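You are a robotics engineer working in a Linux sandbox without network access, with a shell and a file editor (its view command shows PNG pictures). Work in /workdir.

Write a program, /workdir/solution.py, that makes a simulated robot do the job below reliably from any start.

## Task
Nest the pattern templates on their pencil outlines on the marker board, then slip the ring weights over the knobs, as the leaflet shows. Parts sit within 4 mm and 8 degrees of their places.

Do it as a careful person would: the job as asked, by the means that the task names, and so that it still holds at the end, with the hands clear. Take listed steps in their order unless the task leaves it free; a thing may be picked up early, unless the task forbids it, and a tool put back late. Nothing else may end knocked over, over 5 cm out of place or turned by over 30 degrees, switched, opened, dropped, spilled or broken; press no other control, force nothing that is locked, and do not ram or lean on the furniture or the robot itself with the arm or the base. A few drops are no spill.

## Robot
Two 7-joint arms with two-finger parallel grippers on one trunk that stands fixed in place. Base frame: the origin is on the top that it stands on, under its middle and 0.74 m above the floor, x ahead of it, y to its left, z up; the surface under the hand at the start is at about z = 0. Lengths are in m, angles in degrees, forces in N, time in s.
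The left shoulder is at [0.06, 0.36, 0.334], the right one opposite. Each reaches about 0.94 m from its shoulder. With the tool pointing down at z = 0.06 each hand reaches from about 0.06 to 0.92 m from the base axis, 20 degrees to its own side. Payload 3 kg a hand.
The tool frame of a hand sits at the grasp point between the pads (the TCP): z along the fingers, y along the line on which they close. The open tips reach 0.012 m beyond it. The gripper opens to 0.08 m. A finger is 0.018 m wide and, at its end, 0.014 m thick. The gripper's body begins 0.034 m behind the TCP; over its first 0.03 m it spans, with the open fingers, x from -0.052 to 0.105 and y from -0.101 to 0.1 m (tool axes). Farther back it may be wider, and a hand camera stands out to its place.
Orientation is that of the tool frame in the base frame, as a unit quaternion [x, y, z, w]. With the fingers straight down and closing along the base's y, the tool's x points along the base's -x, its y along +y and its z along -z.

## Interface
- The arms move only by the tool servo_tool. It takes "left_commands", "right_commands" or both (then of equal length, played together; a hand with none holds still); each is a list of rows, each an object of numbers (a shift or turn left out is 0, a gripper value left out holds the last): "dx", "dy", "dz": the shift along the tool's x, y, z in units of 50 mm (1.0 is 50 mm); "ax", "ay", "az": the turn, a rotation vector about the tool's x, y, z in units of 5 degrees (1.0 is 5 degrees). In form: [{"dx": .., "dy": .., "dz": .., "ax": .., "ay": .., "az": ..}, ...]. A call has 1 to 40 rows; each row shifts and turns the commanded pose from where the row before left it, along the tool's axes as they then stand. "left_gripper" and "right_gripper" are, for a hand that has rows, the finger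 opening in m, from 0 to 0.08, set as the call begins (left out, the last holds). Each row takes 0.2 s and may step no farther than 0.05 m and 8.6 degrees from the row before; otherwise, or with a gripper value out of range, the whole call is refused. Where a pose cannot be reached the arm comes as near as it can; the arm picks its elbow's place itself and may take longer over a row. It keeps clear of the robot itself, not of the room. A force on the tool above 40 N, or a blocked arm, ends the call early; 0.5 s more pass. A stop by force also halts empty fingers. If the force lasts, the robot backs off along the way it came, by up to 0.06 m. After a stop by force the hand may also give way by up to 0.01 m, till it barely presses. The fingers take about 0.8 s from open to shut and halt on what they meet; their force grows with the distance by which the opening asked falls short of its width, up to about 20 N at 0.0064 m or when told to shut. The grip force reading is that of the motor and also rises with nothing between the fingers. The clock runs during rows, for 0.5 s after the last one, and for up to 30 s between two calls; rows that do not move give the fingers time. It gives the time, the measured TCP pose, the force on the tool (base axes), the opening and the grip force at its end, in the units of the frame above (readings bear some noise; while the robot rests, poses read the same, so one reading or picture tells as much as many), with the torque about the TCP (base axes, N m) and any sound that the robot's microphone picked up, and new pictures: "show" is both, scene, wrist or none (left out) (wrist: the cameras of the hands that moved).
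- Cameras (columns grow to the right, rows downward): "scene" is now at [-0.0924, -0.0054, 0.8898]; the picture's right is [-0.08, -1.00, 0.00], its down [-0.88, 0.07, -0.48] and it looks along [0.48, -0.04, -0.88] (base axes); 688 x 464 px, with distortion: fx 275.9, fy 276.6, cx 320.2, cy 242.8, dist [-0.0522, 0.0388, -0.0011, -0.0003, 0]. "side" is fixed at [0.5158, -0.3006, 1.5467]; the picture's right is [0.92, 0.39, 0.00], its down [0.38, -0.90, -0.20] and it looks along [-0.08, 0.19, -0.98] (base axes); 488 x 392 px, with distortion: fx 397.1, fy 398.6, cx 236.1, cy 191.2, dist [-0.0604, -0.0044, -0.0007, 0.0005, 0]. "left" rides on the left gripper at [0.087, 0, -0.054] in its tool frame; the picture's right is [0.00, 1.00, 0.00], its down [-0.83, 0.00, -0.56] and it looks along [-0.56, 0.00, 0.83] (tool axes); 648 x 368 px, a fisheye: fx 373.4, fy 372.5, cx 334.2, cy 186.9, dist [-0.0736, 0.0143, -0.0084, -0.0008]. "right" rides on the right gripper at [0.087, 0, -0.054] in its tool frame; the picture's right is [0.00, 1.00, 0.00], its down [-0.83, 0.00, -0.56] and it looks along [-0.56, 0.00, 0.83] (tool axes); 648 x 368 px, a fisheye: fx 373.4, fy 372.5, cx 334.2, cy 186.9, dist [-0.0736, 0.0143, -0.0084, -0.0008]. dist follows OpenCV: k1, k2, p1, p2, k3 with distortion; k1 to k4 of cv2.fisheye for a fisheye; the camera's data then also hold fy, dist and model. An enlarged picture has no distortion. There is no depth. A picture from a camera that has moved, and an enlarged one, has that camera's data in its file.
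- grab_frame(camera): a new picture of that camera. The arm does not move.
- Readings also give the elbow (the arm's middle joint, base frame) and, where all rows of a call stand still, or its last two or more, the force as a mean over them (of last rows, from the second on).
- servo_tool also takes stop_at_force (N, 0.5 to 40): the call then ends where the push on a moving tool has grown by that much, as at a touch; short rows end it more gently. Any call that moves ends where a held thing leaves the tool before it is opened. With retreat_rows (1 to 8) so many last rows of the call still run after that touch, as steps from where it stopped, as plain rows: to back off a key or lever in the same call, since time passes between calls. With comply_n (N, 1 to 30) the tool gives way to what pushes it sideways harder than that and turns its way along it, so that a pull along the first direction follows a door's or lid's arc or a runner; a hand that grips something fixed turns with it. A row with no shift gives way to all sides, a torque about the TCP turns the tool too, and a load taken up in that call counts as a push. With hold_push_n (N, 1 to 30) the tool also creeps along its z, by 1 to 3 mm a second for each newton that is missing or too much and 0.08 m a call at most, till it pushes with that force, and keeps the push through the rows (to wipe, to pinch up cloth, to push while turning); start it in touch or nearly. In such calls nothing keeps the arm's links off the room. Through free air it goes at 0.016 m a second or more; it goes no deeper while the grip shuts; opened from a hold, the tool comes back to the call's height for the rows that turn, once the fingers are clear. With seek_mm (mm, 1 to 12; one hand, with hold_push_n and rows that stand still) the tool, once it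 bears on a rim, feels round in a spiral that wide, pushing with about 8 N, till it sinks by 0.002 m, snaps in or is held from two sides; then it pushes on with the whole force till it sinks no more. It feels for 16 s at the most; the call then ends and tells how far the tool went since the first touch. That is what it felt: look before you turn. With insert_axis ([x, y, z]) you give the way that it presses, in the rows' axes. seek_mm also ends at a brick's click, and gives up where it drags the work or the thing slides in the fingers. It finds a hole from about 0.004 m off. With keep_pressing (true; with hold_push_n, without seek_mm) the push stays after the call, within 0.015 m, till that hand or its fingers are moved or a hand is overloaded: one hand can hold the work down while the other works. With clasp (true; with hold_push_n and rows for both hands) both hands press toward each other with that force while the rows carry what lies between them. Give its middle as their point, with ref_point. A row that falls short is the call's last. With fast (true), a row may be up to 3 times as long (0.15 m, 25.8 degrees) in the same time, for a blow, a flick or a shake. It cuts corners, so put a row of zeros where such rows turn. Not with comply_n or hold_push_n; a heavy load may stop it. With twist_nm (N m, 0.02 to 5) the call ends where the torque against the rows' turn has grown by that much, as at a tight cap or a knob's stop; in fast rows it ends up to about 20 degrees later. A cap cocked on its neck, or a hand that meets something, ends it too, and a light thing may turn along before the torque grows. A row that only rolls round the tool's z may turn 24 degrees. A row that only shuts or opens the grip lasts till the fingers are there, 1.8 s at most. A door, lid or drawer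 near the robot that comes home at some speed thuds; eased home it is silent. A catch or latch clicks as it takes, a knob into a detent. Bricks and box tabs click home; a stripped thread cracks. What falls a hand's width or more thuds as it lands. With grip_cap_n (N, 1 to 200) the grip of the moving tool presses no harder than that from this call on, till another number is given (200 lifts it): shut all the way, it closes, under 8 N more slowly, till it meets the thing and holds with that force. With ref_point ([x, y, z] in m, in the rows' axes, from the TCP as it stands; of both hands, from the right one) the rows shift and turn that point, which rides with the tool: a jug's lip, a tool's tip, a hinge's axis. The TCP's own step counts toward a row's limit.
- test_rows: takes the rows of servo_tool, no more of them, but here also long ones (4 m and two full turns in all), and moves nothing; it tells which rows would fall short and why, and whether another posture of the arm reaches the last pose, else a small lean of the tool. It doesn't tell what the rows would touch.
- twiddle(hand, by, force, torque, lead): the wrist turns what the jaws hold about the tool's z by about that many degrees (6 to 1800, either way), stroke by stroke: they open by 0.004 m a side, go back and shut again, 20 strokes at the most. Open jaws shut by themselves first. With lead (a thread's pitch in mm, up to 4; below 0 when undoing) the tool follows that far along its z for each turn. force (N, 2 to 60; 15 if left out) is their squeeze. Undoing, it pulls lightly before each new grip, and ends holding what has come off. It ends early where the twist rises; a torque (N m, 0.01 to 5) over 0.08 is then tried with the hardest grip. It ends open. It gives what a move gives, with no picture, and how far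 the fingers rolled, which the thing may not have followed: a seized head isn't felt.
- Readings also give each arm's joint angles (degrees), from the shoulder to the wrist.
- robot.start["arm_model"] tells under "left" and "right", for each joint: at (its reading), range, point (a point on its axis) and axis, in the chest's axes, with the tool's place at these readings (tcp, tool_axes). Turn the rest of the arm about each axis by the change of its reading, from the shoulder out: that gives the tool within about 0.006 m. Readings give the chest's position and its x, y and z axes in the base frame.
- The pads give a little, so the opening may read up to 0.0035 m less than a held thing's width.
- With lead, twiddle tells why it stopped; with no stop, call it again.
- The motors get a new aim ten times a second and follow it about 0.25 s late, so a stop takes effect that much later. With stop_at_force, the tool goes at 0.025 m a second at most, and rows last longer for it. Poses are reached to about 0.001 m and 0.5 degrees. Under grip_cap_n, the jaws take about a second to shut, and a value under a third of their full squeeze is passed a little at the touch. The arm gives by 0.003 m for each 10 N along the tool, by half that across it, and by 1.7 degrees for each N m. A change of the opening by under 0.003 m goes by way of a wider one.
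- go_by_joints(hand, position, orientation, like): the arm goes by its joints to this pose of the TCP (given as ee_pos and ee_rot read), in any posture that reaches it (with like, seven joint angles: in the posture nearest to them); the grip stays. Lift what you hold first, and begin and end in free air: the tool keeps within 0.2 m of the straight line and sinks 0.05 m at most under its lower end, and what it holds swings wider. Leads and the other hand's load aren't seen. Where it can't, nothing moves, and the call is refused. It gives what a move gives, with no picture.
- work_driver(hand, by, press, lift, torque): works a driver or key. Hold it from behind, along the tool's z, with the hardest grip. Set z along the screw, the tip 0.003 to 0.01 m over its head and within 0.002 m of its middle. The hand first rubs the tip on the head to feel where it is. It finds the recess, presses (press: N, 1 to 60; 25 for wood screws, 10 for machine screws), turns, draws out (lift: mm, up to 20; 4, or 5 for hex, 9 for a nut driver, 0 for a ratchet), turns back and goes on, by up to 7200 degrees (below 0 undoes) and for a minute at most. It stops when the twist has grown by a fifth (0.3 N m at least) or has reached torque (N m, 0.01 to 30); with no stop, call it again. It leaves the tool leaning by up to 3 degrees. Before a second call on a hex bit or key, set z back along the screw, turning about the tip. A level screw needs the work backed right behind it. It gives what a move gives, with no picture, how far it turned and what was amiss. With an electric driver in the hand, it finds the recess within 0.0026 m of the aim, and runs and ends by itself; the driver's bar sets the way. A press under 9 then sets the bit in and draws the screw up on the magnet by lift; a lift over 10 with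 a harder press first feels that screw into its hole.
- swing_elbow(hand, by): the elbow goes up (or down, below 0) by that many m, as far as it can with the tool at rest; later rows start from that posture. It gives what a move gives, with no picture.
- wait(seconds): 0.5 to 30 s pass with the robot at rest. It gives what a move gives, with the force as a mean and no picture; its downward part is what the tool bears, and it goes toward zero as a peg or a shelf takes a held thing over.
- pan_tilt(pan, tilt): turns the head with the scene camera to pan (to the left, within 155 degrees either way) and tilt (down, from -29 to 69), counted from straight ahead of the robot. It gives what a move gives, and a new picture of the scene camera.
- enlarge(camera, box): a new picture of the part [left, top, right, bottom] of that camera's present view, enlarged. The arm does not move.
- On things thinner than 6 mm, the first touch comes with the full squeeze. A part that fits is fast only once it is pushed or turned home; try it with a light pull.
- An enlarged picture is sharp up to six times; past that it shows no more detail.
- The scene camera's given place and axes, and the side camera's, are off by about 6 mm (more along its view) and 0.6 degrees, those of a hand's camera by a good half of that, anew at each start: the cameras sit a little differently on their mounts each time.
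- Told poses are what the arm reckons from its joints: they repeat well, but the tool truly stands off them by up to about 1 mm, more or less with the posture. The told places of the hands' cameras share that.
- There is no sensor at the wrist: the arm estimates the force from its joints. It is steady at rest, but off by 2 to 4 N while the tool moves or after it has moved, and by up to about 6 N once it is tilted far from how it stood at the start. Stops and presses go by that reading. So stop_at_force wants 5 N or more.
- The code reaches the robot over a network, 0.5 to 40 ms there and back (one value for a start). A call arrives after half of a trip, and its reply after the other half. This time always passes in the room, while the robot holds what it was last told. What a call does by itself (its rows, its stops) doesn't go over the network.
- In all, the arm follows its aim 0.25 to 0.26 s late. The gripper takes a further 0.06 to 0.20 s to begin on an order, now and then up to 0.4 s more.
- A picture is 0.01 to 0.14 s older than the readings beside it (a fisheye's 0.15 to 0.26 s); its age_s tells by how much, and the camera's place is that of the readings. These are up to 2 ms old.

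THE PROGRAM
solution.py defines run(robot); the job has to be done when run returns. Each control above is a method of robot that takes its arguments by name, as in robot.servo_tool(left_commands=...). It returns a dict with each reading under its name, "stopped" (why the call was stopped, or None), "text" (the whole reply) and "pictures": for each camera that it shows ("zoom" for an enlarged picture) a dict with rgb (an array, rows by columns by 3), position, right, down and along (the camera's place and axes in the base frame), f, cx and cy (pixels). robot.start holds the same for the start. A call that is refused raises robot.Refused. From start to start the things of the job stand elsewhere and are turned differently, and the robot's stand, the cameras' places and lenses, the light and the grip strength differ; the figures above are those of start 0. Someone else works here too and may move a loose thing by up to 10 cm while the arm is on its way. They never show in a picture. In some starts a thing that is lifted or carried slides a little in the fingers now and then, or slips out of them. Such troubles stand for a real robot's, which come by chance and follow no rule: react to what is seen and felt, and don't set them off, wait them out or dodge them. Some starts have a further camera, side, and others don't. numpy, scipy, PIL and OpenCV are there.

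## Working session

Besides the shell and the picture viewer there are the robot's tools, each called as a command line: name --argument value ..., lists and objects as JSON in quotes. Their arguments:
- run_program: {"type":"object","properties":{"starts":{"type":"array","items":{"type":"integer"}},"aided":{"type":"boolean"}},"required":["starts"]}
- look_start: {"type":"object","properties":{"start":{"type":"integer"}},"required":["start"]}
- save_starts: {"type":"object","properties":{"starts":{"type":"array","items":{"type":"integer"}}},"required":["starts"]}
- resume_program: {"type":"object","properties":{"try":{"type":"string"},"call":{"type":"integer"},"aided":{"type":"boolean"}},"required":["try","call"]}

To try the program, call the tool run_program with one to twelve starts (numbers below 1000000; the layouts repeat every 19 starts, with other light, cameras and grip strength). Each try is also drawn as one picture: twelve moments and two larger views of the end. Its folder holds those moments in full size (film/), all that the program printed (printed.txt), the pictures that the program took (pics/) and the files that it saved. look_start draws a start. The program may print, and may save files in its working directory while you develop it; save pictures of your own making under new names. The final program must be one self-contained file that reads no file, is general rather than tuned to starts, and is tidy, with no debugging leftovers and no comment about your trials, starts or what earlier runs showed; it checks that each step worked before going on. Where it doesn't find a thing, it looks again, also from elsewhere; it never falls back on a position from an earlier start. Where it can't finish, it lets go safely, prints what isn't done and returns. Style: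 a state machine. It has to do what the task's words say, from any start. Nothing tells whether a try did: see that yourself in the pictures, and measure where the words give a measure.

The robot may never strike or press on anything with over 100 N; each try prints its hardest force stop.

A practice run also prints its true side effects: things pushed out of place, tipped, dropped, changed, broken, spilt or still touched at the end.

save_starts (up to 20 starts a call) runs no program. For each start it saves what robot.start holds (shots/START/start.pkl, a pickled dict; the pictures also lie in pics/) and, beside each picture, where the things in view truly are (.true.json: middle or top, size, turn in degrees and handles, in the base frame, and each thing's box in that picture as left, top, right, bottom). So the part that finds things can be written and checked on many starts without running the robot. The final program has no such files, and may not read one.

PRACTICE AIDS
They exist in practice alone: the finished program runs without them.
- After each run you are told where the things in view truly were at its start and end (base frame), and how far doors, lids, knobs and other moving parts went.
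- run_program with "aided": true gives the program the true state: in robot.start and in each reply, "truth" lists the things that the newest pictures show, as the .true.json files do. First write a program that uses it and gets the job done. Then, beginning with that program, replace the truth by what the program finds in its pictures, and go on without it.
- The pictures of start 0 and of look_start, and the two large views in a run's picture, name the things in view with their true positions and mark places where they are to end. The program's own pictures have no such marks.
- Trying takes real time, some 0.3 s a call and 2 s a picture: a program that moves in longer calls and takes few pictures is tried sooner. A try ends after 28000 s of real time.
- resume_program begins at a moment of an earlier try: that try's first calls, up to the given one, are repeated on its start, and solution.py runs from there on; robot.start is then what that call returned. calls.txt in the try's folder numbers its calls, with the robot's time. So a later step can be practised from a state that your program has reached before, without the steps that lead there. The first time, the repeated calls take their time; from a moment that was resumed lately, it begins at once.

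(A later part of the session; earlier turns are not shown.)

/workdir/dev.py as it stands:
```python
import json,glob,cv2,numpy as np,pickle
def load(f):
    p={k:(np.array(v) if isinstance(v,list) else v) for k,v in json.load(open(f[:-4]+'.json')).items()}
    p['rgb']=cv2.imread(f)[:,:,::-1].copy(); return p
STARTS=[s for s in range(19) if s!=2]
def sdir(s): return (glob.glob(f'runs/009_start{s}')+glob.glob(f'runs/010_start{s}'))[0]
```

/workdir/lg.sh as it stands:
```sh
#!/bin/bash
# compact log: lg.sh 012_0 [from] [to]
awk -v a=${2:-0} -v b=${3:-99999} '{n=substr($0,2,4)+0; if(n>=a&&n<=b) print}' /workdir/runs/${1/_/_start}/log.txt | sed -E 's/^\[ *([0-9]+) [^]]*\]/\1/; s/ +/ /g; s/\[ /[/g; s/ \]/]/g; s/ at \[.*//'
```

```bash
cd /workdir && sed -n 1,300p src/d_job.py
```

```text
# ------------------------------------------------------------------------------- the state machine

LEANS = np.array([-24, -12, 0, 12, 22, 32, 40, 47, 53, 57]) * DEG
YAWS = np.arange(0, 360, 10) * DEG
LEAN_COSTS = ((LEANS[:, None] - 10 * DEG) / (22 * DEG)) ** 2
CARRY_Z, FINGER_ROOM, SEATING = 0.053, 10 * MM, 2.2 * MM
SMALL_PART = 0.03  # The fingers hide too much of a part under this radius to measure it afresh.
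MOST_SETBACKS_IN_A_ROW, MOST_STEPS = 10, 500


def grips(kind):
    """The tool's poses in a part's frame, by lean and yaw, with the fingertips just clear of what is below."""
    lean, yaw = np.meshgrid(LEANS, YAWS, indexing="ij")
    poses = hand_down(yaw, lean)
    tips = 3.5 * MM if kind is RING else kind.thickness + 5 * MM
    poses[..., 2, 3] = tips + 0.010 * np.cos(lean) + 0.009 * np.abs(np.sin(lean))
    poses[-1] = poses[-1] @ flat_pose(0, 0, -4.5 * MM)  # The flattest grip, for parts by a column, is by the very tips.
    return poses


def viewpoints(target, distance, yaws, leans):
    """Tool poses from which the camera looks at a point."""
    tools = hand_down(*(grid.ravel() for grid in np.meshgrid(yaws, leans)))
    tools[:, :3, 3] = target - (tools @ CAMERA_ON_TOOL @ (0, 0, distance, 1))[:, :3]
    return tools


def lift_from(pose):
    return max(CARRY_Z - pose[2, 3], 0.04)


@dataclass
class Plan:
    """One move of a part: into a slot or, with no slot, to a spare place."""
    cost: float
    arm: Arm
    part: Part
    grip: np.ndarray
    posture: np.ndarray
    goal: np.ndarray
    slot: Slot = None


def cheapest(plans):
    return min(plans, key=lambda plan: plan.cost, default=None)


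class State(Enum):
    RAISE_HANDS = auto()
    SURVEY = auto()
    CALIBRATE = auto()
    FIND_PARTS = auto()
    SEARCH = auto()
    CHOOSE = auto()
    APPROACH = auto()
    GRASP = auto()
    CARRY = auto()
    SET_DOWN = auto()
    RELEASE = auto()
    INSPECT = auto()
    RECOVER = auto()
    LET_GO = auto()
    WITHDRAW = auto()
    DONE = auto()


class Job:
    """Each state has a method of the same name, which returns the next state or raises Trouble."""

    def __init__(self, robot):
        self.robot = robot
        self.arms = left, right = Arm(robot, "left"), Arm(robot, "right")
        left.other, right.other = right, left
        self.board, self.room, self.loose = Board(), None, []
        self.plan, self.held = None, None
        self.parked = set()
        self.inspected = True
        self.setbacks = self.moves_aside = 0
        self.random = np.random.default_rng(0)

    def run(self):
        state, steps = State.RAISE_HANDS, 0
        while state is not State.DONE:
            steps += 1
            if steps == MOST_STEPS:
                state = State.LET_GO
            try:
                state = getattr(self, state.name.lower())()
            except (Trouble, self.robot.Refused) as trouble:
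                print(f"{state.name}: {trouble}")
                self.setbacks += 1
                onward = State.RECOVER if self.setbacks <= MOST_SETBACKS_IN_A_ROW else State.LET_GO
                state = {State.LET_GO: State.WITHDRAW, State.WITHDRAW: State.DONE}.get(state, onward)
        missing = [f"{slot.kind.name} (step {slot.step})" for slot in self.open_slots()]
        print("Not done: " + ", ".join(missing) if missing else
              "All parts are in place." if self.inspected else "Not done: the last check of the board")

    # ---- states: getting to know the table

    def raise_hands(self):
        for arm in self.arms:
            if arm.tool[2, 3] < 0.4:
                arm.servo((raised(arm.tool, 0.42 - arm.tool[2, 3]), 0.04))
        for arm in sorted(self.arms, key=lambda a: -abs(a.tool[1, 3])):
            tool = self.lookouts([arm.shoulder[1] * 0.83])[0]
            toward = (arm.shoulder - tool[:3, 3]) @ tool[:3, :3]
            arm.go(arm.solve(tool, -arm.mirror * np.arctan2(toward[1], toward[0]), False))
            arm.parking = arm.posture
        self.parked = set(self.arms)
        return State.SURVEY

    def survey(self):
        for arm in sorted(self.arms, key=lambda a: a.tool[2, 3]):
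            self.park(arm)
        views = [arm.look() for arm in self.arms]
        top = TopView(views, (0.35, 0), 0.9, 4 * MM)
        table, half_size = find_table(top)
        free = top.inside(apply(table, at_height(rectangle(*half_size), 0)))
        self.locate_board(top, free)
        free &= ~top.inside(self.board.outline())
        leaflet = find_leaflet(views, top, table, free)
        free &= ~top.inside(apply(leaflet, at_height(LEAFLET_FOOT, 0)))
        self.room = Room(table, half_size, leaflet, find_trays(views, top, free))
        self.furnish()
        return State.FIND_PARTS if all(arm.camera.calibrated for arm in self.arms) else State.CALIBRATE

    def calibrate(self):
        arm = next(arm for arm in self.arms if not arm.camera.calibrated)
        arm.camera.mount, arm.camera.stretch = np.eye(4), np.ones(2)
        views, poses = [], []
        for turn, lean, distance in ((0, 30, 0.32), (-80, 10, 0.2), (80, 10, 0.2), (170, 10, 0.2)):
            self.view_board(arm, arm.mirror * turn * DEG, lean * DEG, distance)
            views.append(arm.look(self.board.outline(1.15)))
            pose, support = self.board.track(views[-1], self.board.pose, NEARLY_LEVEL, ROUGH)
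            if support < 0.5:
                raise Trouble("the board's outlines are not clear")
            poses.append(pose)
        self.board.pose, error = self.board.calibrate(views, poses)
        if error > 0.6 * MM:
            raise Trouble(f"the views of the {arm.side} camera do not agree")
        arm.camera.calibrated = True
        return State.SURVEY if arm.other.camera.calibrated else State.CALIBRATE

    def find_parts(self):
        for arm in self.arms:
            self.scan(arm, own_side=True)
        return State.CHOOSE

    def search(self):
        """Look over the table from other places until the part that is wanted next is found."""
        kind = self.open_slots()[0].kind
        for across, ahead in product((0, 0.6, -0.6), (0, 0.7, -0.6)):
            target = apply(self.room.table, at_height(self.room.half_size[None] * (ahead, across), 0))[0]
            arm = min(self.arms, key=lambda a: abs(a.shoulder[1] - target[1]))
            tools = viewpoints(target, 0.35, YAWS[::3], np.array([0, 15, 30]) * DEG)
            if self.visit(arm, tools, 2 * self.random.random(len(tools))):
                self.scan(arm, own_side=False)
                if any(part.kind is kind for part in self.loose):
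                    return State.CHOOSE
        self.setbacks += MOST_SETBACKS_IN_A_ROW // 3
        raise Trouble(f"no {kind.name} is to be seen")

    # ---- states: moving one part

    def choose(self):
        """Plan the next move: straight into a slot, by way of a spare place, or to clear a part out of the way."""
        slots, strays = self.open_slots(), [part for part in self.loose if self.astray(part)]
        if not self.inspected and not (slots and strays):
            return State.INSPECT
        if not slots:
            return State.WITHDRAW
        slot = slots[0]
        goal = self.board.pose @ slot.pose
        parts = [part for part in strays or self.loose if part.kind is slot.kind]
        if not parts and not strays:
            return State.SEARCH
        plans = self.plans(parts, [goal], slot)
        if not plans or cheapest(plans).cost > 4.5:
            for detour in filter(None, map(self.plan_aside, parts)):
                plans += [replace(detour, cost=detour.cost + onward.cost + 1)
                          for onward in self.plans([Part(slot.kind, detour.goal)], [goal], slot)]
        ends = [goal] + [part.pose for part in parts]
        in_the_way = sorted((part for part in self.loose if part not in parts),
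                            key=lambda part: min(difference(part.pose, end)[0] for end in ends))
        self.plan = cheapest(plans) or next(filter(None, map(self.plan_aside, strays + in_the_way[:2])), None)
        if self.plan is None or self.moves_aside > MOST_SETBACKS_IN_A_ROW:
            raise Trouble(f"no grip for the {slot.kind.name} is clear")
        self.moves_aside += self.plan.slot is None
        return State.APPROACH

    def approach(self):
        arm, part = self.plan.arm, self.plan.part
        self.furnish()
        arm.set_fingers(part.kind.grip_width + FINGER_ROOM)
        self.travel(arm, self.plan.posture)
        seen = self.measure(arm.look(part.surroundings(0.025)), part)
        if seen is None:
            self.loose.remove(part)
            raise Trouble(f"the {part.kind.name} is not where it was")
        (distance, angle), part.pose = difference(part.pose, seen), seen
        return State.GRASP if distance < 6 * MM and angle < 7 * DEG else State.CHOOSE

    def grasp(self):
        arm, part = self.plan.arm, self.plan.part
        aim, lift = part.pose @ self.plan.grip, lift_from(part.pose)
        arm.servo((raised(aim, lift - 0.01), 0.01), (aim, 0.005), stop_at_force=TOUCH_FORCE)
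        arm.set_fingers(0)
        held = np.linalg.solve(arm.tool, part.pose)
        held[1, 3] = 0
        self.hold(held)
        self.check_grip()
        arm.servo((raised(arm.tool, 0.012), 0.004), (raised(arm.tool, lift), 0.012))
        self.check_grip()
        return State.CARRY

    def carry(self):
        plan, arm, kind = self.plan, self.plan.arm, self.plan.part.kind
        self.furnish(without=plan.part)
        places = np.array(self.spare_places(plan.part) if plan.goal is None else [plan.goal]).reshape(-1, 1, 4, 4)
        goals = (places @ make_pose(rot(2, YAWS[::len(YAWS) // kind.symmetry]))).reshape(-1, 4, 4)
        costs, postures = arm.best_postures(self.room, goals @ np.linalg.inv(self.held),
                                            kind.grip_width + FINGER_ROOM, CARRY_Z - goals[:, 2, 3].min(initial=0.01))
        if not np.isfinite(costs).any():
            raise Trouble(f"the {kind.name} cannot be set down as it is held")
        best = np.argmin(costs + 0.3 * np.linalg.norm(postures - arm.posture, axis=1))
        plan.goal = goals[best]
        if plan.slot:
            plan.slot.pose = np.linalg.solve(self.board.pose, plan.goal)
        self.travel(arm, postures[best])
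        self.check_grip()
        return State.SET_DOWN

    def set_down(self):
        """Bring the part over its place by sight and lower it; it is lifted again if it does not go in."""
        arm, kind = self.plan.arm, self.plan.part.kind
        rim = FLAP.height - FLAP.thickness if kind is RING else FLAP.thickness
        for attempt in range(3):
            aim = self.sight_load(doubtful=attempt > 0) @ np.linalg.inv(self.held)
            top = raised(aim, arm.tool[2, 3] - aim[2, 3])
            if not self.plan.slot:
                arm.touch_down((top, 0.004), (raised(aim, 0.01), 0.005), (raised(aim, -MM), 0.002))
                return State.RELEASE
            arm.servo((top, 0.004), (raised(aim, rim + 6 * MM), 0.005), stop_at_force=TOUCH_FORCE)
            aim = arm.made_good(aim)
            arm.touch_down((raised(aim, rim + 2 * MM), 0.002), (raised(aim, 0.4 * MM), 0.002))
            if self.settle():
                return State.RELEASE
            arm.servo((raised(arm.tool, top[2, 3] - arm.tool[2, 3]), 0.006))
        raise Trouble(f"the {kind.name} does not go into its place")

    def release(self):
        arm, part, slot = self.plan.arm, self.plan.part, self.plan.slot
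        part.pose = self.plan.goal
        arm.set_fingers(part.kind.grip_width + FINGER_ROOM)
        self.hold(None)
        arm.servo((raised(arm.tool, lift_from(part.pose)), 0.012))
        if slot:
            view = arm.look(part.surroundings(0.06))
            slot.seat = slot.pose
            self.loose.remove(part)
            self.inspected &= any((other.kind is RING) == (slot.kind is RING) for other in self.open_slots())
            if not self.check_seat(view, self.sight_board(view), slot, 2.2 * MM):
                raise Trouble(f"the {part.kind.name} does not sit in its place")
            self.setbacks = self.moves_aside = 0
        return State.CHOOSE

    def inspect(self):
        arm = self.plan.arm if self.plan else self.arms[0]
        self.furnish()
        self.view_board(arm, 0, 30 * DEG, 0.32)
        arm.set_fingers(WIDE_OPEN)
        view = arm.look(self.board.outline(1.1))
        board = self.sight_board(view)
        if not all([self.check_seat(view, board, slot, 3 * MM) for slot in self.board.slots if slot.seat is not None]):
            raise Trouble("a part is out of its place")
        self.inspected = True
        return State.CHOOSE

    # ---- states: setbacks and the end

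    def recover(self):
        if self.room is None:
            return State.RAISE_HANDS
        self.inspected = len(self.open_slots()) == len(self.board.slots)
        for arm in self.arms:
            arm.rest(1.0)
            holding = len(arm.load) and arm.width > self.plan.part.kind.grip_width / 2
            if len(arm.load) and not holding:
                self.loose.remove(self.plan.part)
                self.hold(None)
            if arm.tool[2, 3] < CARRY_Z + 0.015:
                arm.servo((raised(arm.tool, CARRY_Z + 0.025 - arm.tool[2, 3]), 0.008))
        if self.held is None:
            return State.SURVEY
        self.plan.slot = self.plan.goal = None
        return State.CARRY

    def let_go(self):
        for arm in self.arms:
            if len(arm.load):
```

```bash
cd /workdir && sed -n 300,600p src/d_job.py; cat src/z_dev.py
```

```text
            if len(arm.load):
                arm.touch_down((raised(arm.tool, -(arm.tool @ self.held)[2, 3]), 0.003))
                arm.set_fingers(self.plan.part.kind.grip_width + FINGER_ROOM)
                self.hold(None)
            if arm.tool[2, 3] < CARRY_Z:
                arm.servo((raised(arm.tool, CARRY_Z), 0.012))
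        return State.WITHDRAW

    def withdraw(self):
        if self.room:
            self.furnish()
            for arm in sorted(self.arms, key=lambda a: a.tool[2, 3]):
                self.park(arm)
        return State.DONE

    # ---- looking

    def locate_board(self, top, on_table):
        """Make sure that the board is where it was, or else find it and which way round it lies."""
        board = self.board
        for known in (True, False)[board.pose is None:]:
            guess = board.pose if known else find_board(top, on_table, len(self.open_slots()) < len(board.slots))
            arm = min(self.arms, key=lambda a: np.linalg.norm(a.tool[:3, 3] - guess[:3, 3]))
            view = arm.look(apply(guess, at_height(1.2 * BOARD_OUTSIDE, 0)))
            pose, support = best_of(board.track(view, guess @ flat_pose(0, 0, 0, turn), NEARLY_LEVEL, ROUGH)
                                    for turn in (0, np.pi)[:2 - known])
            if support > 0.4:
                pose = flat_pose(*view.onto_level(pose[:3, 3], 0), yaw_of(pose))
                board.pose = guess if known and difference(pose, guess)[0] < 6 * MM and self.setbacks < 2 else pose
                return
        raise Trouble("the board's outlines are not clear")

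    def scan(self, arm, own_side):
        """Bring the list of loose parts up to date with what an arm's camera shows."""
        view, room = arm.look(), self.room
        top = TopView([view], room.table[:2, 3], room.half_size.max(), 2.5 * MM, flat_pose(0, 0, 8 * MM),
                      [room.leaflet_corners()])
        area = top.inside(room.table_outline()) & (room.fixtures_gap(at_height(top.points, 0)) > 0)
        if own_side:
            area &= (top.points[..., 1] - (arm.tool[1, 3] + arm.other.tool[1, 3]) / 2) * arm.shoulder[1] > -0.01
        for colour, size in (("blue", 0.03), ("tan", 0.045), ("orange", 0.02), ("black", 0.04)):
            kinds, like = [kind for kind in KINDS if kind.colour == colour], top.colour(colour) > 0.5
            for part in [part for part in self.loose if part.kind in kinds]:
                shown = like[top.inside(part.plate()) & top.seen & area]
                if len(shown) > 50 and shown.mean() < 0.5:
                    self.loose.remove(part)
            unknown, disc = like & area, top.disc(size)
            for _ in range(12):
                for part in self.parts():
                    if part.kind in kinds:
                        unknown &= ~top.inside(part.surroundings(4 * MM))
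                share = cv2.filter2D(unknown.astype(np.float32), -1, disc / disc.sum())
                if share.max() < 0.5:
                    break
                point = top.points[np.unravel_index(np.argmax(cv2.GaussianBlur(share, (0, 0), 3) * (share >= 0.5)), share.shape)]
                unknown &= ~top.inside(point + circle(0.025))
                self.identify(arm, kinds, point)

    def identify(self, arm, kinds, point):
        reach = 0.8 * max(kind.radius for kind in kinds)
        view = arm.look(at_height(point + circle(2 * reach + 0.02), 0))
        score, part = recognise(view, kinds, point, reach, self.parts())
        if score < 0.4:
            return
        seen = self.measure(view, part)
        if seen is not None and all(other.kind is not part.kind or difference(seen, other.pose)[0] > 0.012
                                    for other in self.parts()):
            self.loose.append(Part(part.kind, seen))

    def measure(self, view, part):
        """The pose of a loose part near where it is thought to be, flat or propped up; None if it is not there."""
        kind = part.kind
        others = [other for other in self.parts(without=part) if difference(other.pose, part.pose)[0] < 0.2]
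        floor = self.room.floor(self.board.pose, part.pose[:2, 3], others)
        start = flat_pose(*view.onto_level(part.pose[:3, 3], floor), yaw_of(part.pose))
        pose, support = best_of(track_part(view, Part(kind, start @ flat_pose(0, 0, 0, turn)), LEVEL, COARSE, others)
                                for turn in (0, np.pi)[:1 + (kind.symmetry == 1)])
        if support < 0.85:
            propped = seek_part(view, Part(kind, raised(pose, 3 * MM)), PROPPED, others)
            pose, support = propped if propped[1] > support + 0.1 else (pose, support)
        return pose if support > 0.6 and face_share(view, Part(kind, pose), others) > 0.75 else None

    def sight_board(self, view, others=()):
        pose, support = self.board.track(view, self.board.pose, STEADY, COARSE[1:], others)
        if support < 0.8:
            pose, support = best_of([(pose, support), self.board.track(view, pose, STEADY, COARSE, others)])
        if support < 0.4 or difference(pose, self.board.pose)[0] > 8 * MM:
            raise Trouble("the board is not where it was")
        self.board.pose = flat_pose(*view.onto_level(pose[:3, 3], 0), yaw_of(pose))
        return pose

    def view_load(self):
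        """A view of the held part and its place; the part as it is seen there, and whether it has slid."""
        arm, kind = self.plan.arm, self.plan.part.kind
        self.check_grip()
        view = arm.look(np.vstack([Part(kind, arm.tool @ self.held).surroundings(0.015),
                                   Part(kind, self.plan.goal).surroundings(0.05)]))
        seen, support = track_part(view, Part(kind, view.tool @ self.held), GRIPPED, FINE)
        return view, Part(kind, seen), support < 0.6 or kind.misfit(seen, view.tool @ self.held) > 1.8 * MM

    def sight_place(self, view, load):
        slot = self.plan.slot
        return self.sight_board(view, [load]) @ self.board.target(slot) if slot else self.plan.goal

    def sight_load(self, doubtful):
        """Measure how the part sits in the fingers; gives the pose of its place."""
        view, part, slid = self.view_load()
        if (slid or doubtful) and part.kind.radius > SMALL_PART:
            part.pose, support = seek_part(view, Part(part.kind, view.tool @ self.held), SLID)
            slid = support < 0.6
        if not slid:
            self.hold(np.linalg.solve(view.tool, part.pose))
        elif self.plan.slot:
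            raise Trouble(f"the {part.kind.name} has shifted in the fingers")
        return self.sight_place(view, part)

    def settle(self):
        """Tell whether the lowered part has gone in; a template is then edged onto its outline."""
        arm, kind = self.plan.arm, self.plan.part.kind
        self.check_grip()
        if (arm.tool @ self.held - self.plan.goal)[2, 3] > SEATING:
            return False
        if kind is RING:
            return True
        view, part, slid = self.view_load()
        if slid:
            return False
        goal = self.sight_place(view, part)
        for tolerance in np.linspace(0.6, 1.0, 8) * MM:
            if kind.misfit(arm.tool @ self.held, goal) < tolerance:
                break
            aim = arm.made_good(goal @ np.linalg.inv(self.held), 0.7)
            arm.servo((raised(aim, arm.commanded[2, 3] - aim[2, 3]), 0.002))
        return True

    def check_seat(self, view, board, slot, tolerance):
        """Measure the part in a slot; the slot counts as open again unless it sits within the tolerance."""
        part, slot.seat = Part(slot.kind, board @ slot.seat), None
        others = self.board.parts(board)
        part.pose, support = track_part(view, part, LEVEL, FINE, others)
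        seat, place = np.linalg.solve(board, part.pose), self.board.target(slot) if slot.kind is RING else slot.pose
        if (support > (0.45 if slot.kind is RING else 0.75) and face_share(view, part, others) > 0.75
                and slot.kind.misfit(seat, place) < tolerance):
            slot.seat = seat
        return slot.seat is not None

    # ---- planning and moving

    def open_slots(self):
        return [slot for slot in self.board.slots if slot.seat is None]

    def parts(self, without=None):
        return [part for part in self.loose if part is not without] + self.board.parts(self.board.pose)

    def astray(self, part):
        """Whether a loose part lies on the board or on another part."""
        beds = [other.plate() for other in self.loose if other.pose[2, 3] < part.pose[2, 3] - MM]
        points = carried(part.pose, part_spheres(part.kind))
        return any(distance_outside(bed[:, :2], points).min() < -3 * MM for bed in [self.board.outline(0.95), *beds])

    def furnish(self, without=None):
        self.room.furnish(self.board.pose, self.parts(without))

    def hold(self, held):
        self.held = held
        self.plan.arm.load = np.zeros((0, 4)) if held is None else carried(held, part_spheres(self.plan.part.kind))

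    def check_grip(self):
        kind = self.plan.part.kind
        if not -4.5 * MM < self.plan.arm.width - kind.grip_width < 3 * MM:
            raise Trouble(f"the {kind.name} is not in the fingers")

    def grip_costs(self, arm, kind, pose):
        costs, postures = arm.best_postures(self.room, (pose @ grips(kind)).reshape(-1, 4, 4),
                                            kind.grip_width + FINGER_ROOM, lift_from(pose))
        return costs.reshape(len(LEANS), -1), postures.reshape(len(LEANS), -1, 7)

    def plans(self, parts, goals, slot=None):
        """For each arm, part and goal, the best grip that is clear at both ends. Setbacks vary the choice."""
        plans = []
        for arm in self.arms if parts else ():
            kind = parts[0].kind
            self.furnish(without=min(parts, key=lambda part: difference(part.pose, self.board.pose)[0]))
            ends = [self.grip_costs(arm, kind, goal) for goal in goals]
            for part in parts:
                self.furnish(without=part)
                costs, postures = self.grip_costs(arm, kind, part.pose)
                costs = costs + LEAN_COSTS + max(self.setbacks - 1, 0) * self.random.random(costs.shape)
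                for goal, (end_costs, end_postures) in zip(goals, ends):
                    total = costs + np.min([
                        np.roll(end_costs, turn, 1) + 0.3 * np.linalg.norm(np.roll(end_postures, turn, 1) - postures, axis=-1)
                        for turn in range(0, len(YAWS), len(YAWS) // kind.symmetry)], 0)
                    best = np.unravel_index(np.argmin(total), total.shape)
                    if np.isfinite(total[best]):
                        plans.append(Plan(total[best], arm, part, grips(kind)[best], postures[best], goal, slot))
        return plans

    def plan_aside(self, part):
        return cheapest(self.plans([part], self.spare_places(part)[:12]))

    def spare_places(self, part):
        """Poses where a part can lie flat and clear of everything, the handiest first."""
        room, places = self.room, []
        self.furnish(without=part)
        points = apply(room.table, at_height(self.random.uniform(-1, 1, (1500, 2)) * (room.half_size - 0.11), 0))[:, :2]
        points = points[distance_outside(self.board.outline()[:, :2], points) > 0.02]
        poses = np.array([flat_pose(*point, room.floor(self.board.pose, point), self.random.choice(YAWS))
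                          for point in points])
        gaps = room.gap(carried(raised(poses, MM), part_spheres(part.kind)), 0).min(1)
        reach = np.min([np.linalg.norm(points - arm.shoulder[:2], axis=1) for arm in self.arms], 0)
        costs = (ramp(reach, 0.38, 0.2) + ramp(gaps, 0.05, 0) * 0.3 + ramp(room.fixtures_gap(poses[:, :3, 3]), 0.15, 0)
                 + np.linalg.norm(points - part.pose[:2, 3], axis=1))
        return [poses[i] for i in np.argsort(costs) if gaps[i] > 0.012 and reach[i] > 0.25][:60]

    def travel(self, arm, posture):
        self.park(arm.other)
        self.parked.discard(arm)
        try:
            for waypoint in arm.path(self.room, posture, self.random):
                arm.go(waypoint)
        except (Trouble, self.robot.Refused):
            arm.unreached = [posture] + arm.unreached[:3]
            raise

    def visit(self, arm, tools, penalties):
        """Go to the best of these tool poses, if one is free."""
        self.park(arm.other)
        costs, postures = arm.best_postures(self.room, tools, WIDE_OPEN)
        if np.isfinite(costs).any():
            self.travel(arm, postures[np.argmin(costs + penalties)])
        return np.isfinite(costs).any()

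    def view_board(self, arm, turn, lean, distance):
        """Aim a camera at the board, about so far turned from facing its own shoulder, and so leaning."""
        middle = self.board.pose[:3, 3]
        yaw = np.arctan2(*(arm.shoulder - middle)[1::-1]) + turn
        changes = np.array([0, -10, 10, -20, 20]) * DEG
        penalties = 4 * np.add.outer(np.abs(changes), np.abs(changes)).ravel()
        if not self.visit(arm, viewpoints(middle, distance, yaw + 2 * changes, lean + changes), penalties):
            raise Trouble("no view of the board is free")

    def lookouts(self, sideways):
        shift = 0.01 * min(self.setbacks, 3) * self.random.uniform(-1, 1)
        return np.vstack([viewpoints((0.44 + shift, y, 0), 0.535, [np.pi], [21 * DEG]) for y in sideways])

    def park(self, arm):
        """Take an arm up to its own side of the board, where its camera overlooks that half of the table."""
        if arm not in self.parked:
            spreads = np.arange(0.38, 0.2, -0.02)
            tools = self.lookouts(self.room.table[1, 3] + np.sign(arm.shoulder[1]) * spreads)
            costs, postures = arm.best_postures(self.room, tools, WIDE_OPEN)
            if not np.isfinite(costs).any():
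                raise Trouble(f"the {arm.side} arm has no room to withdraw")
            for waypoint in arm.path(self.room, postures[np.argmin(costs - 10 * spreads)], self.random):
                arm.go(waypoint)
            arm.set_fingers(WIDE_OPEN)
            arm.parking = arm.posture
            self.parked.add(arm)


def run(robot):
    Job(robot).run()
# ---- DEV HOOKS
import pickle as _pickle, time as _time, traceback as _tb, builtins as _bi, sys as _sys
np.set_printoptions(precision=2, suppress=True, linewidth=200)
_D = dict(n=0, t0=_time.time(), rec=[], cases=[], t=0, log=None, save=True)
def _log(*a):
    _bi.print(f"[{_D['n']:3d} {_D['t']:5.0f}s r{_time.time()-_D['t0']:4.0f} c{_time.process_time():4.0f}]", *a, file=_D['log'], flush=True)
def print(*a):
    _log('PRINT', *a); _bi.print(*a)
def _p6(T):
    return f"{T[:3,3]*1000} {np.degrees(Rotation.from_matrix(T[:3,:3]).as_euler('ZYX'))[::-1]}"
def _rel(a, b): return _p6(np.linalg.solve(a, b))
class _Spy:
    def __init__(s, robot): s.r = robot; s.start = robot.start; s.Refused = robot.Refused
    def __getattr__(s, name):
        def f(**k):
            try: r = getattr(s.r, name)(**k)
            except s.Refused as e:
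                _D['rec'].append((name, k, str(e))); _log('REFUSED', name, e, *((np.array(k['position']) * 1000, np.round(k['like'])) if 'like' in k else ())); raise
            _D['n'] += 1; _D['t'] = r.get('t', _D['t'])
            _D['rec'].append((name, k, {a: ({c: {x: y for x, y in p.items() if x != 'rgb'} for c, p in b.items()} if a == 'pictures' else b) for a, b in r.items()}))
            ex = [l for l in r['text'].split('\n') if not l.startswith(('left_', 'right_', 'chest', 't:', 'head', 'left joints', 'right joints', 'truth', 'stops so', 'stopped'))]
            if name != 'enlarge' and (ex or r['stopped']): _log('   ', name, r['stopped'], ex)
            if name == 'go_by_joints':
                h = k['hand']; _log('    go', h, np.array(k['position']) * 1000, np.round(k['like']), 'dq', np.abs(np.array(r[h + '_joint angles']) - k['like']).max().round(1))
            return r
        return f
_vi = View.__init__
def _vinit(s, picture, camera, at, w):
    _vi(s, picture, camera, at, w); s.n, s.w, s.cal = _D['n'], w, camera.calibrated
View.__init__ = _vinit
def _case(v, what, *a):
    _D['cases'].append(dict(what=what, at=v.tool[:3, 3], n=v.n, w=v.w, cal=v.cal, mount=v.camera.mount, stretch=v.camera.stretch, tint=v.camera.tint, state=_D.get('state'), args=a))
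def _ps(parts): return [(p.kind.name, p.pose) for p in parts]
_sk = seek_part
def seek_part(view, part, spreads, others=()):
    _D['inseek'] = True; pose, sup = _sk(view, part, spreads, others); _D['inseek'] = False
    _case(view, 'seek', _ps([part])[0], spreads, _ps(others), pose, sup)
    _log(f'    SEEK v{view.n} sup {sup:.2f} d', _rel(part.pose, pose))
    return pose, sup
_tp = track_part
def track_part(view, part, spreads, reaches, others=()):
    pose, sup = _tp(view, part, spreads, reaches, others)
    if not _D.get('inseek'):
        _case(view, 'part', _ps([part])[0], spreads, reaches, _ps(others), pose, sup); _D.setdefault('sups', []).append(round(float(sup), 2))
        if spreads == GRIPPED: _log(f'    load v{view.n} sup {sup:.2f} d', _rel(part.pose, pose))
    return pose, sup
_ms = Job.measure
def _meas(s, view, part):
    _D['sups'] = []; p = _ms(s, view, part)
    _log(f'    measure v{view.n} {part.kind.name}', _D['sups'][:2], f"face {_D.pop('face', -1):.2f}", max(_D['sups'][2:], default=''), 'NONE' if p is None else 'd ' + _rel(part.pose, p) + ' at ' + _p6(p)); return p
Job.measure = _meas
_bt = Board.track
def _btrack(s, view, pose, spreads, reaches, others=()):
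    p, sup = _bt(s, view, pose, spreads, reaches, others)
    _case(view, 'board', pose, spreads, reaches, _ps(others), [x.seat for x in s.slots], p, sup)
    _log(f'    board v{view.n} sup {sup:.2f} d', _rel(pose, p))
    return p, sup
Board.track = _btrack
_bc = Board.calibrate
def _bcal(s, views, poses):
    p, e = _bc(s, views, poses); _log('    CAL', _p6(p), f'err {e*1000:.2f} mount', _p6(views[0].camera.mount), (views[0].camera.stretch - 1) * 100); return p, e
Board.calibrate = _bcal
_rg = recognise
def recognise(view, kinds, middle, radius, others=()):
    sc, p = _rg(view, kinds, middle, radius, others)
    _case(view, 'rec', [k.name for k in kinds], middle, radius, _ps(others))
    _log(f'    recognise v{view.n}', kinds[0].colour, middle * 1000, f'{sc:.2f}', p and (p.kind.name, _p6(p.pose))); return sc, p
_sl = Job.sight_place
def _sload(s, v, part):
    g = _sl(s, v, part); _D['goal'] = g; _log('    LOAD vs goal', _rel(g, part.pose), f'misfit {part.kind.misfit(g, part.pose)*1000:.2f} w {s.plan.arm.width*1000:.1f} F', _D['rec'][-2][2][s.plan.arm.side + '_force'][2]); return g
Job.sight_place = _sload
_se = Job.settle
def _settle(s):
    n = _D['n']; r = _se(s); _log('    SETTLE', r, _D['n'] - n, _rel(_D['goal'], s.plan.arm.tool @ s.held), f'h {(s.plan.arm.tool @ s.held - s.plan.goal)[2, 3]*1000:.1f}'); return r
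Job.settle = _settle
_fs = face_share
def face_share(*a):
    _D['face'] = r = _fs(*a); return r
_cs = Job.check_seat
def _cseat(s, view, board, slot, tol):
    _D['sups'] = []; ok = _cs(s, view, board, slot, tol)
    _log('    SEAT', slot.kind.name, _D['sups'], f"face {_D.pop('face', -1):.2f}", ok and (_rel(slot.pose, slot.seat) + f' misfit {slot.kind.misfit(slot.pose, slot.seat)*1000:.2f}')); return ok
Job.check_seat = _cseat
_ca = Arm.check_arrival
def _carr(s, reply, goal):
    _ca(s, reply, goal)
    if difference(s.tool, goal)[0] > 0.001 or difference(s.tool, goal)[1] > 0.6 * DEG: _log('    arrival', _rel(goal, s.tool))
Arm.check_arrival = _carr
def _wrap(st):
    f = getattr(Job, st.name.lower())
    def g(s):
        _D['state'] = st.name; _log(st.name); r = f(s)
        if st is State.CHOOSE and r is State.APPROACH:
            p = s.plan; _log(f'  PLAN {p.part.kind.name} {p.arm.side} cost {p.cost:.2f} lean {np.degrees(np.arcsin(p.grip[2,0])):.0f}', 'from', p.part.pose[:3, 3] * 1000, 'to', p.goal[:2, 3] * 1000, 'slot' if p.slot else 'SPARE', np.degrees(p.posture).round())
        if st is State.SURVEY: _log('  board', _p6(s.board.pose), 'leaflet', _p6(s.room.leaflet), 'table', s.room.table_outline()[0] * 1000, len(s.room.trays))
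        if st is State.FIND_PARTS: _log('  LOOSE', len(s.loose), sorted(p.kind.name[:4] for p in s.loose))
        return r
    setattr(Job, st.name.lower(), g)
for _s in State:
    if _s is not State.DONE: _wrap(_s)
def run(robot):
    _D['log'] = open('log.txt', 'w') if _D['save'] else _sys.stdout
    try: Job(_Spy(robot)).run()
    except Exception: print(_tb.format_exc())
    if _D['save']:
        st = dict(robot.start); st['pictures'] = {k: v for k, v in st['pictures'].items() if k in ('left', 'right')}
        _pickle.dump((st, _D['rec'], _D['cases']), open('rec.pkl', 'wb'))
```

```bash
cd /workdir && ./lg.sh 019_14 | grep -v "recognise\| go \|^[0-9]* [A-Z_]*$" | cut -c1-170 | head -70; ls runs/019_start14 runs/019_start14/film
```

```text
2 arrival [0.7 0.4 -0.6] [0. -0.11 0.11]
10 board v10 sup 0.33 d [1.92 2.43 -0.45] [0.09 0.18 1.17]
10 board v10 sup 1.00 d [-1.88 -2.39 -0.17] [-0.18 -0.21 1.18]
10 board [359.59 -94.19 0.] [0. 0. -88.82] leaflet [529.99 -90. 0.] [0. 0. 0.42] table [752.91 525.64] 2
13 board v13 sup 0.97 d [-2.41 8.41 4.48] [0.22 -0.17 -0.47]
16 board v16 sup 1.00 d [-3.81 3.98 3.87] [0.22 0.27 -0.43]
19 board v19 sup 0.96 d [1.21 8.53 4.08] [-0.17 -0.44 -0.47]
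22 board v22 sup 0.96 d [1.88 3.69 3.92] [-0.45 -0.04 -0.49]
22 CAL [365.34 -93.16 0.] [-0. -0. -88.54] err 0.06 mount [-3.9 0.23 4.3] [0.37 0.16 -0.75] [-0.01 -0.14]
27 board v27 sup 0.96 d [3.82 -3.17 0.76] [-0.15 -0.14 -0.25]
30 board v30 sup 1.00 d [-2.02 -3.72 -0.92] [-0.02 0.08 -0.25]
33 board v33 sup 0.96 d [2.86 3.02 -0.71] [-0.06 -0.29 -0.25]
36 board v36 sup 0.95 d [-3.17 3. -0.71] [0.11 -0.06 -0.24]
36 CAL [365.34 -92.93 0.] [0. -0. -88.76] err 0.05 mount [1.12 2.51 0.97] [-0.44 -0.01 -0.03] [0.2 0.29]
44 board v44 sup 1.00 d [0.53 0.46 -2.02] [0.12 -0.04 0.01]
44 board [365.34 -92.93 0.] [0. -0. -88.76] leaflet [533.98 -89. 0.] [0. 0. 0.3] table [743.85 528.91] 2
48 measure v48 pocket flap [1.0, 0.45] face 1.00 d [0.49 -0.43 3.] [-0. 0. 0.35]
50 measure v50 pocket flap [1.0, 0.45] face 1.00 d [0.06 1. 3.] [0. 0. 0.43]
52 measure v52 pocket flap [1.0, 0.45] face 1.00 d [-0.87 1.04 3.] [-0. -0. 0.36]
54 measure v54 pocket flap [1.0, 0.47] face 1.00 d [-2.25 1.58 -3.] [0. 0. -1.56]
56 SEEK v56 sup 0.49 d [2.34 -5.68 -0.43] [-5.71 4.09 1.81]
56 measure v56 placket [0.49, 0.44] face -1.00 NONE
58 measure v58 ring weight [0.99] face 1.00 d [0.6 -1.69 3.] [0. 0. 0.]
60 measure v60 ring weight [0.99] face 1.00 d [4.31 -0.9 -3.] [0. 0. 0.]
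62 SEEK v62 sup 0.90 d [0.65 0.42 -3.31] [1.38 -2.26 5.07]
62 measure v62 ring weight [0.79] face 1.00 d [-1.64 -2.07 -3.31] [1.38 -2.26 5.07]
64 measure v64 ring weight [1.0] face 1.00 d [0.29 1.67 -3.] [-0. 0. 0.]
68 measure v68 cuff [1.0, 0.85] face 1.00 d [-0.93 -0.3 3.] [-0. -0. 0.21]
70 measure v70 sleeve tab [0.97, 0.74] face 1.00 d [-0.02 1.5 -3.] [-0. 0. -2.51]
72 measure v72 zip guard [1.0, 0.22] face 1.00 d [3.36 -0.6 -3.] [-0. -0. -0.05]
74 measure v74 placket [1.0, 0.71] face 1.00 d [0.31 -0.02 3.] [0. -0. 0.18]
76 SEEK v76 sup 0.80 d [2.23 2.15 4.27] [-4.72 10.32 -3.92]
76 measure v76 placket [0.49, 0.46] face 0.65 NONE
78 SEEK v78 sup 0.76 d [1.4 13.17 -7.05] [44.68 -4.67 2.1]
78 measure v78 placket [0.46, 0.44] face 1.00 d [3.7 14.03 1.75] [44.68 -4.67 3.42]
80 SEEK v80 sup 0.77 d [-2.04 -0.32 0.8] [8.64 -8.68 -3.27]
80 measure v80 placket [0.71, 0.65] face 0.58 NONE
82 measure v82 diamond gusset [1.0] face 1.00 d [-0.11 -0.08 3.] [0. 0. -1.01]
84 measure v84 vent gusset [0.87, 0.03] face 1.00 d [-0.75 2.34 -3.] [0. 0. -1.05]
86 measure v86 vent gusset [0.92, 0.09] face 1.00 d [-0.41 1.31 -3.] [0. -0. 1.27]
88 SEEK v88 sup 0.67 d [-9.71 -12.26 2.44] [-3.27 -30.45 -1.32]
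88 measure v88 ring weight [0.11] face 1.00 d [-7.62 -8.87 8.44] [-3.27 -30.45 -1.32]
88 LOOSE 17 ['cuff', 'diam', 'plac', 'plac', 'pock', 'pock', 'pock', 'pock', 'ring', 'ring', 'ring', 'ring', 'ring', 'slee', 'vent', 'vent', 'zip ']
88 PLAN ring weight left cost 1.71 lean 32 from [150.21 53.84 -0.31] to [358.47 172.64] SPARE [53. 10. 13. 153. 23. 45. 22.]
92 measure v92 ring weight [1.0] face 1.00 d [-0.7 1.31 0.31] [-1.38 2.26 -0.03]
96 arrival [0.47 -0.97 0.06] [0. 0.08 0.05]
98 load v98 sup 0.78 d [-0.15 0.08 -0.08] [0.02 0.03 0.]
98 LOAD vs goal [-1. -0.47 47.02] [-0.1 -0.01 0.01] misfit 1.11 w 41.5 F -2.2
101 PLAN pocket flap right cost 0.96 lean 12 from [275.35 167.46 6.] to [546.39 295.28] SPARE [63. 27. 3. 129. -21. 13. -145.]
108 measure v108 pocket flap [1.0, 0.48] face 0.98 d [0.81 0.21 -0.] [-0. -0. -0.31]
112 go_by_joints stopped (right hand): the held thing left the tool; the commanded pose is now the measured one []
112 PRINT CARRY: the right arm did not finish its move (stopped (right hand): the held thing left the tool; the commanded pose is now the measured one)
125 board v125 sup 1.00 d [0.1 0.5 -1.92] [0.1 -0.02 0.01]
125 board [365.34 -92.93 0.] [0. -0. -88.76] leaflet [534. -88. 0.] [0. 0. 0.] table [746. 528.] 2
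129 SEEK v129 sup 0.99 d [-0.08 1.61 5.47] [0.5 6.99 -1.19]
129 measure v129 pocket flap [0.72, 0.36] face 1.00 d [1.46 3.03 11.47] [0.5 6.99 -2.87]
131 SEEK v131 sup 0.49 d [2.45 -5.92 1.44] [-2.42 2.6 1.23]
131 measure v131 placket [0.49, 0.44] face -1.00 NONE
135 SEEK v135 sup 0.78 d [-3.39 1.41 -3.47] [10.35 -10.7 -4.08]
135 measure v135 placket [0.65, 0.63] face 0.65 NONE
135 LOOSE 17 ['cuff', 'diam', 'plac', 'plac', 'pock', 'pock', 'pock', 'pock', 'ring', 'ring', 'ring', 'ring', 'ring', 'slee', 'vent', 'vent', 'zip ']
135 PLAN pocket flap left cost 0.40 lean 12 from [442.23 266.8 14.47] to [281.38 -26.22] slot [17. 10. -4. 152. -0. 25. -38.]
139 SEEK v139 sup 0.99 d [-0.11 0.82 4.24] [2.27 6.16 -0.49]
139 measure v139 pocket flap [0.66, 0.27] face 1.00 d [-0.73 -0.73 -1.33] [1.74 -0.84 0.21]
145 load v145 sup 0.97 d [-0.14 0.05 -0.09] [0.01 0.04 0.2]
145 board v145 sup 1.00 d [0.13 0.6 0.09] [0.03 -0.01 0.2]
145 LOAD vs goal [0.11 0.36 43.99] [-0.06 0.13 -0.12] misfit 0.55 w 13.3 F 1.5
149 load v149 sup 1.00 d [0.43 0.42 -0.08] [0.03 -0.02 0.02]
149 board v149 sup 1.00 d [0.09 0.15 0.05] [0.06 -0.02 0.03]
149 LOAD vs goal [0.56 0.39 0.9] [-0.01 0.1 -0.12] misfit 0.81 w 13.3 F 2.5
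runs/019_start14:
calls.txt
film
film.png
log.txt
pics
printed.txt
rec.pkl
solution.py

runs/019_start14/film:
00_0s.png
01_27s.png
02_49s.png
03_73s.png
04_91s.png
05_119s.png
06_148s.png
07_190s.png
08_235s.png
09_277s.png
10_361s.png
11_428s.png
```

```bash
cd /workdir && cat vc.py; grep -n "v56 \|v76 \|v78 \|v80 \|v88 " runs/019_start14/log.txt | cut -c1-220; python3 vc.py 019_14 56 76 78 80 88 62
```

```text
# vision cases: load & draw
import sys,pickle,glob,os
import core
from core import *
from dev import load
np.set_printoptions(precision=2,suppress=True,linewidth=170)
KN={k.name:k for k in KINDS}
def p6(T): return np.r_[T[:3,3]*1000,np.degrees(Rotation.from_matrix(T[:3,:3]).as_euler('ZYX'))[::-1]]
def rel(a,b): return p6(np.linalg.solve(a,b))
def P(x): return Part(KN[x[0]],x[1])
_B=Board()
class Run:
    def __init__(s,d):
        s.d=d if os.path.exists(d) else 'runs/'+d.replace('_','_start'); s.start,s.rec,s.cases=pickle.load(open(s.d+'/rec.pkl','rb'))
        s.ok=[r for r in s.rec if not isinstance(r[2],str)]
        ns=[i+1 for i,r in enumerate(s.ok) if r[0]=='enlarge']
        s.files=dict(zip(ns,sorted(glob.glob(s.d+'/pics/*_zoom.png'),key=lambda f:int(os.path.basename(f).split('_')[0]))))
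    def pic(s,n): return load(s.files[n])
    def view(s,c):
        side=s.ok[c['n']-1][1]['camera']
        cam=Camera(s.start['pictures'][side]); cam.mount,cam.stretch,cam.tint,cam.calibrated=c['mount'],c['stretch'],c['tint'],c['cal']
        p=s.pic(c['n']); v=View(p,cam,c['at'],c['w']); v.rgb=p['rgb']; v.side=side; return v
LAST={}
_tr=core.track
def _track(view,pose,sight,spreads,reaches):
    def s2(p,r):
        LAST['s']=x=sight(p,r); return x
    r=_tr(view,pose,s2,spreads,reaches); LAST["p"]=r[0]; return r
core.track=_track
def draw(v,pose,im=None,S=2,outl=None):
    pose=LAST["p"]
    if im is None: im=cv2.resize(v.rgb[:,:,::-1],None,fx=S,fy=S,interpolation=cv2.INTER_CUBIC); m=cv2.resize(v.clear,None,fx=S,fy=S); cv2.drawContours(im,cv2.findContours(m,cv2.RETR_LIST,1)[0],-1,(255,0,255),1)
    s=LAST['s']; e=s.errors(v,pose)
    for u,x in zip((v.project(apply(pose,s.points))+.5)*S-.5,e):
        cv2.circle(im,tuple(np.round(u*16).astype(int)),28,(0,255,0) if abs(x)<max(.0006,1.2*v.pixel_size) else (0,0,255),-1,cv2.LINE_AA,4)
    if outl is not None: cv2.polylines(im,[np.round(((v.project(outl)+.5)*S-.5)*16).astype(np.int32)],True,(255,255,0),1,cv2.LINE_AA,4)
    return im
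def redo(R,c,v=None):
    v=v or R.view(c); a=c['args']
    if c['what']=='board':
        for sl,x in zip(_B.slots,a[4]): sl.seat=x
        return v,*_B.track(v,a[0],a[1],a[2],[P(x) for x in a[3]])
    if c['what']=='seek':
        p,s=seek_part(v,P(a[0]),a[1],[P(x) for x in a[2]]); track_part(v,Part(KN[a[0][0]],p),GRIPPED,FINE[-1:]); return v,p,s
    if c['what']=='part': return v,*track_part(v,P(a[0]),a[1],a[2],[P(x) for x in a[3]])
def montage(ims,cols,w,out='/tmp/a.png'):
    ims=[cv2.resize(i,(w,w),interpolation=cv2.INTER_AREA) for i in ims]
    while len(ims)%cols: ims.append(ims[0]*0)
    cv2.imwrite(out,np.vstack([np.hstack(ims[i:i+cols]) for i in range(0,len(ims),cols)]))
if __name__=='__main__':
    ims=[]
    for a in sys.argv[1:]:
        if '_' in a: R=Run(a); continue
        n=int(a); im=None; best={}
        for c in R.cases:
            if c['n']==n and c['what']!='rec':
                key=(c['args'][0][0],tuple(np.round(c['args'][0][1][:2,3],2)) if c['state']=='INSPECT' else 0) if c['what']!='board' else 0
                if key not in best or c['args'][-1]>best[key]['args'][-1]: best[key]=c
        for c in best.values():
            v,p,sup=redo(R,c); print(n,c['what'],round(sup,2),len(LAST['s'].points),LAST['s'].sought,p6(p))
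            im=draw(v,p,im,outl=Part(KN[c['args'][0][0]],p).plate() if c['what']!='board' else None)
        if im is None: im=cv2.resize(R.pic(n)['rgb'][:,:,::-1],None,fx=2,fy=2)
        cv2.putText(im,f'{R.d[5:]} {n}',(5,40),0,1.2,(0,0,255),2); ims.append(im)
    k=len(ims); cols=1 if k==1 else 2 if k<=4 else 3 if k<=9 else 4
    montage(ims,cols,{1:700,2:500,3:400,4:320}[cols])
43:[ 56    78s r  85 c  20]     recognise v56 tan [469.85  45.4 ] 0.42 ('placket', '[406.85  40.9    3.  ] [  0.   0. 180.]')
44:[ 56    78s r  85 c  21]     SEEK v56 sup 0.49 d [ 2.34 -5.68 -0.43] [-5.71  4.09  1.81]
45:[ 56    78s r  85 c  21]     measure v56 placket [0.49, 0.44] face -1.00  NONE
63:[ 76    97s r 112 c  30]     recognise v76 tan [ 374.85 -249.6 ] 0.49 ('placket', '[ 317.85 -252.6     3.  ] [  0.   0. 180.]')
64:[ 76    97s r 112 c  30]     SEEK v76 sup 0.80 d [2.23 2.15 4.27] [-4.72 10.32 -3.92]
65:[ 76    97s r 112 c  30]     measure v76 placket [0.49, 0.46] face 0.65  NONE
66:[ 78    99s r 116 c  31]     recognise v78 tan [ 474.85 -232.1 ] 0.41 ('placket', '[ 411.85 -226.1     3.  ] [  0.   0. 180.]')
67:[ 78    99s r 116 c  31]     SEEK v78 sup 0.76 d [ 1.4  13.17 -7.05] [44.68 -4.67  2.1 ]
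68:[ 78    99s r 116 c  31]     measure v78 placket [0.46, 0.44] face 1.00  d [ 3.7  14.03  1.75] [44.68 -4.67  3.42] at [ 408.15 -240.12    4.75] [  44.68   -4.67 -176.58]
69:[ 80   102s r 120 c  33]     recognise v80 tan [ 272.35 -252.1 ] 0.45 ('placket', '[ 327.85 -253.6     3.  ] [0. 0. 0.]')
70:[ 80   102s r 120 c  33]     SEEK v80 sup 0.77 d [-2.04 -0.32  0.8 ] [ 8.64 -8.68 -3.27]
71:[ 80   102s r 120 c  33]     measure v80 placket [0.71, 0.65] face 0.58  NONE
78:[ 88   109s r 128 c  35]     recognise v88 black [ 267.35 -519.6 ] 0.64 ('ring weight', '[ 276.35 -513.6     3.  ] [0. 0. 0.]')
79:[ 88   109s r 129 c  35]     SEEK v88 sup 0.67 d [ -9.71 -12.26   2.44] [ -3.27 -30.45  -1.32]
80:[ 88   109s r 129 c  35]     measure v88 ring weight [0.11] face 1.00  d [-7.62 -8.87  8.44] [ -3.27 -30.45  -1.32] at [ 268.73 -522.47   11.44] [ -3.27 -30.45  -1.32]
56 seek 0.49 42 81 [ 402.74   43.55   11.37   -5.71    4.09 -176.73]
76 seek 0.8 68 84 [ 311.63 -253.77    7.27   -4.72   10.32  176.35]
78 seek 0.76 67 81 [ 408.15 -240.12    4.75   44.68   -4.67 -176.58]
80 seek 0.77 70 84 [ 324.85 -251.77    3.8     8.64   -8.68   -3.03]
88 seek 0.67 59 80 [ 268.73 -522.47   11.44   -3.27  -30.45   -1.32]
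62 seek 0.9 80 80 [150.21  53.84  -0.31   1.38  -2.26   5.07]
```

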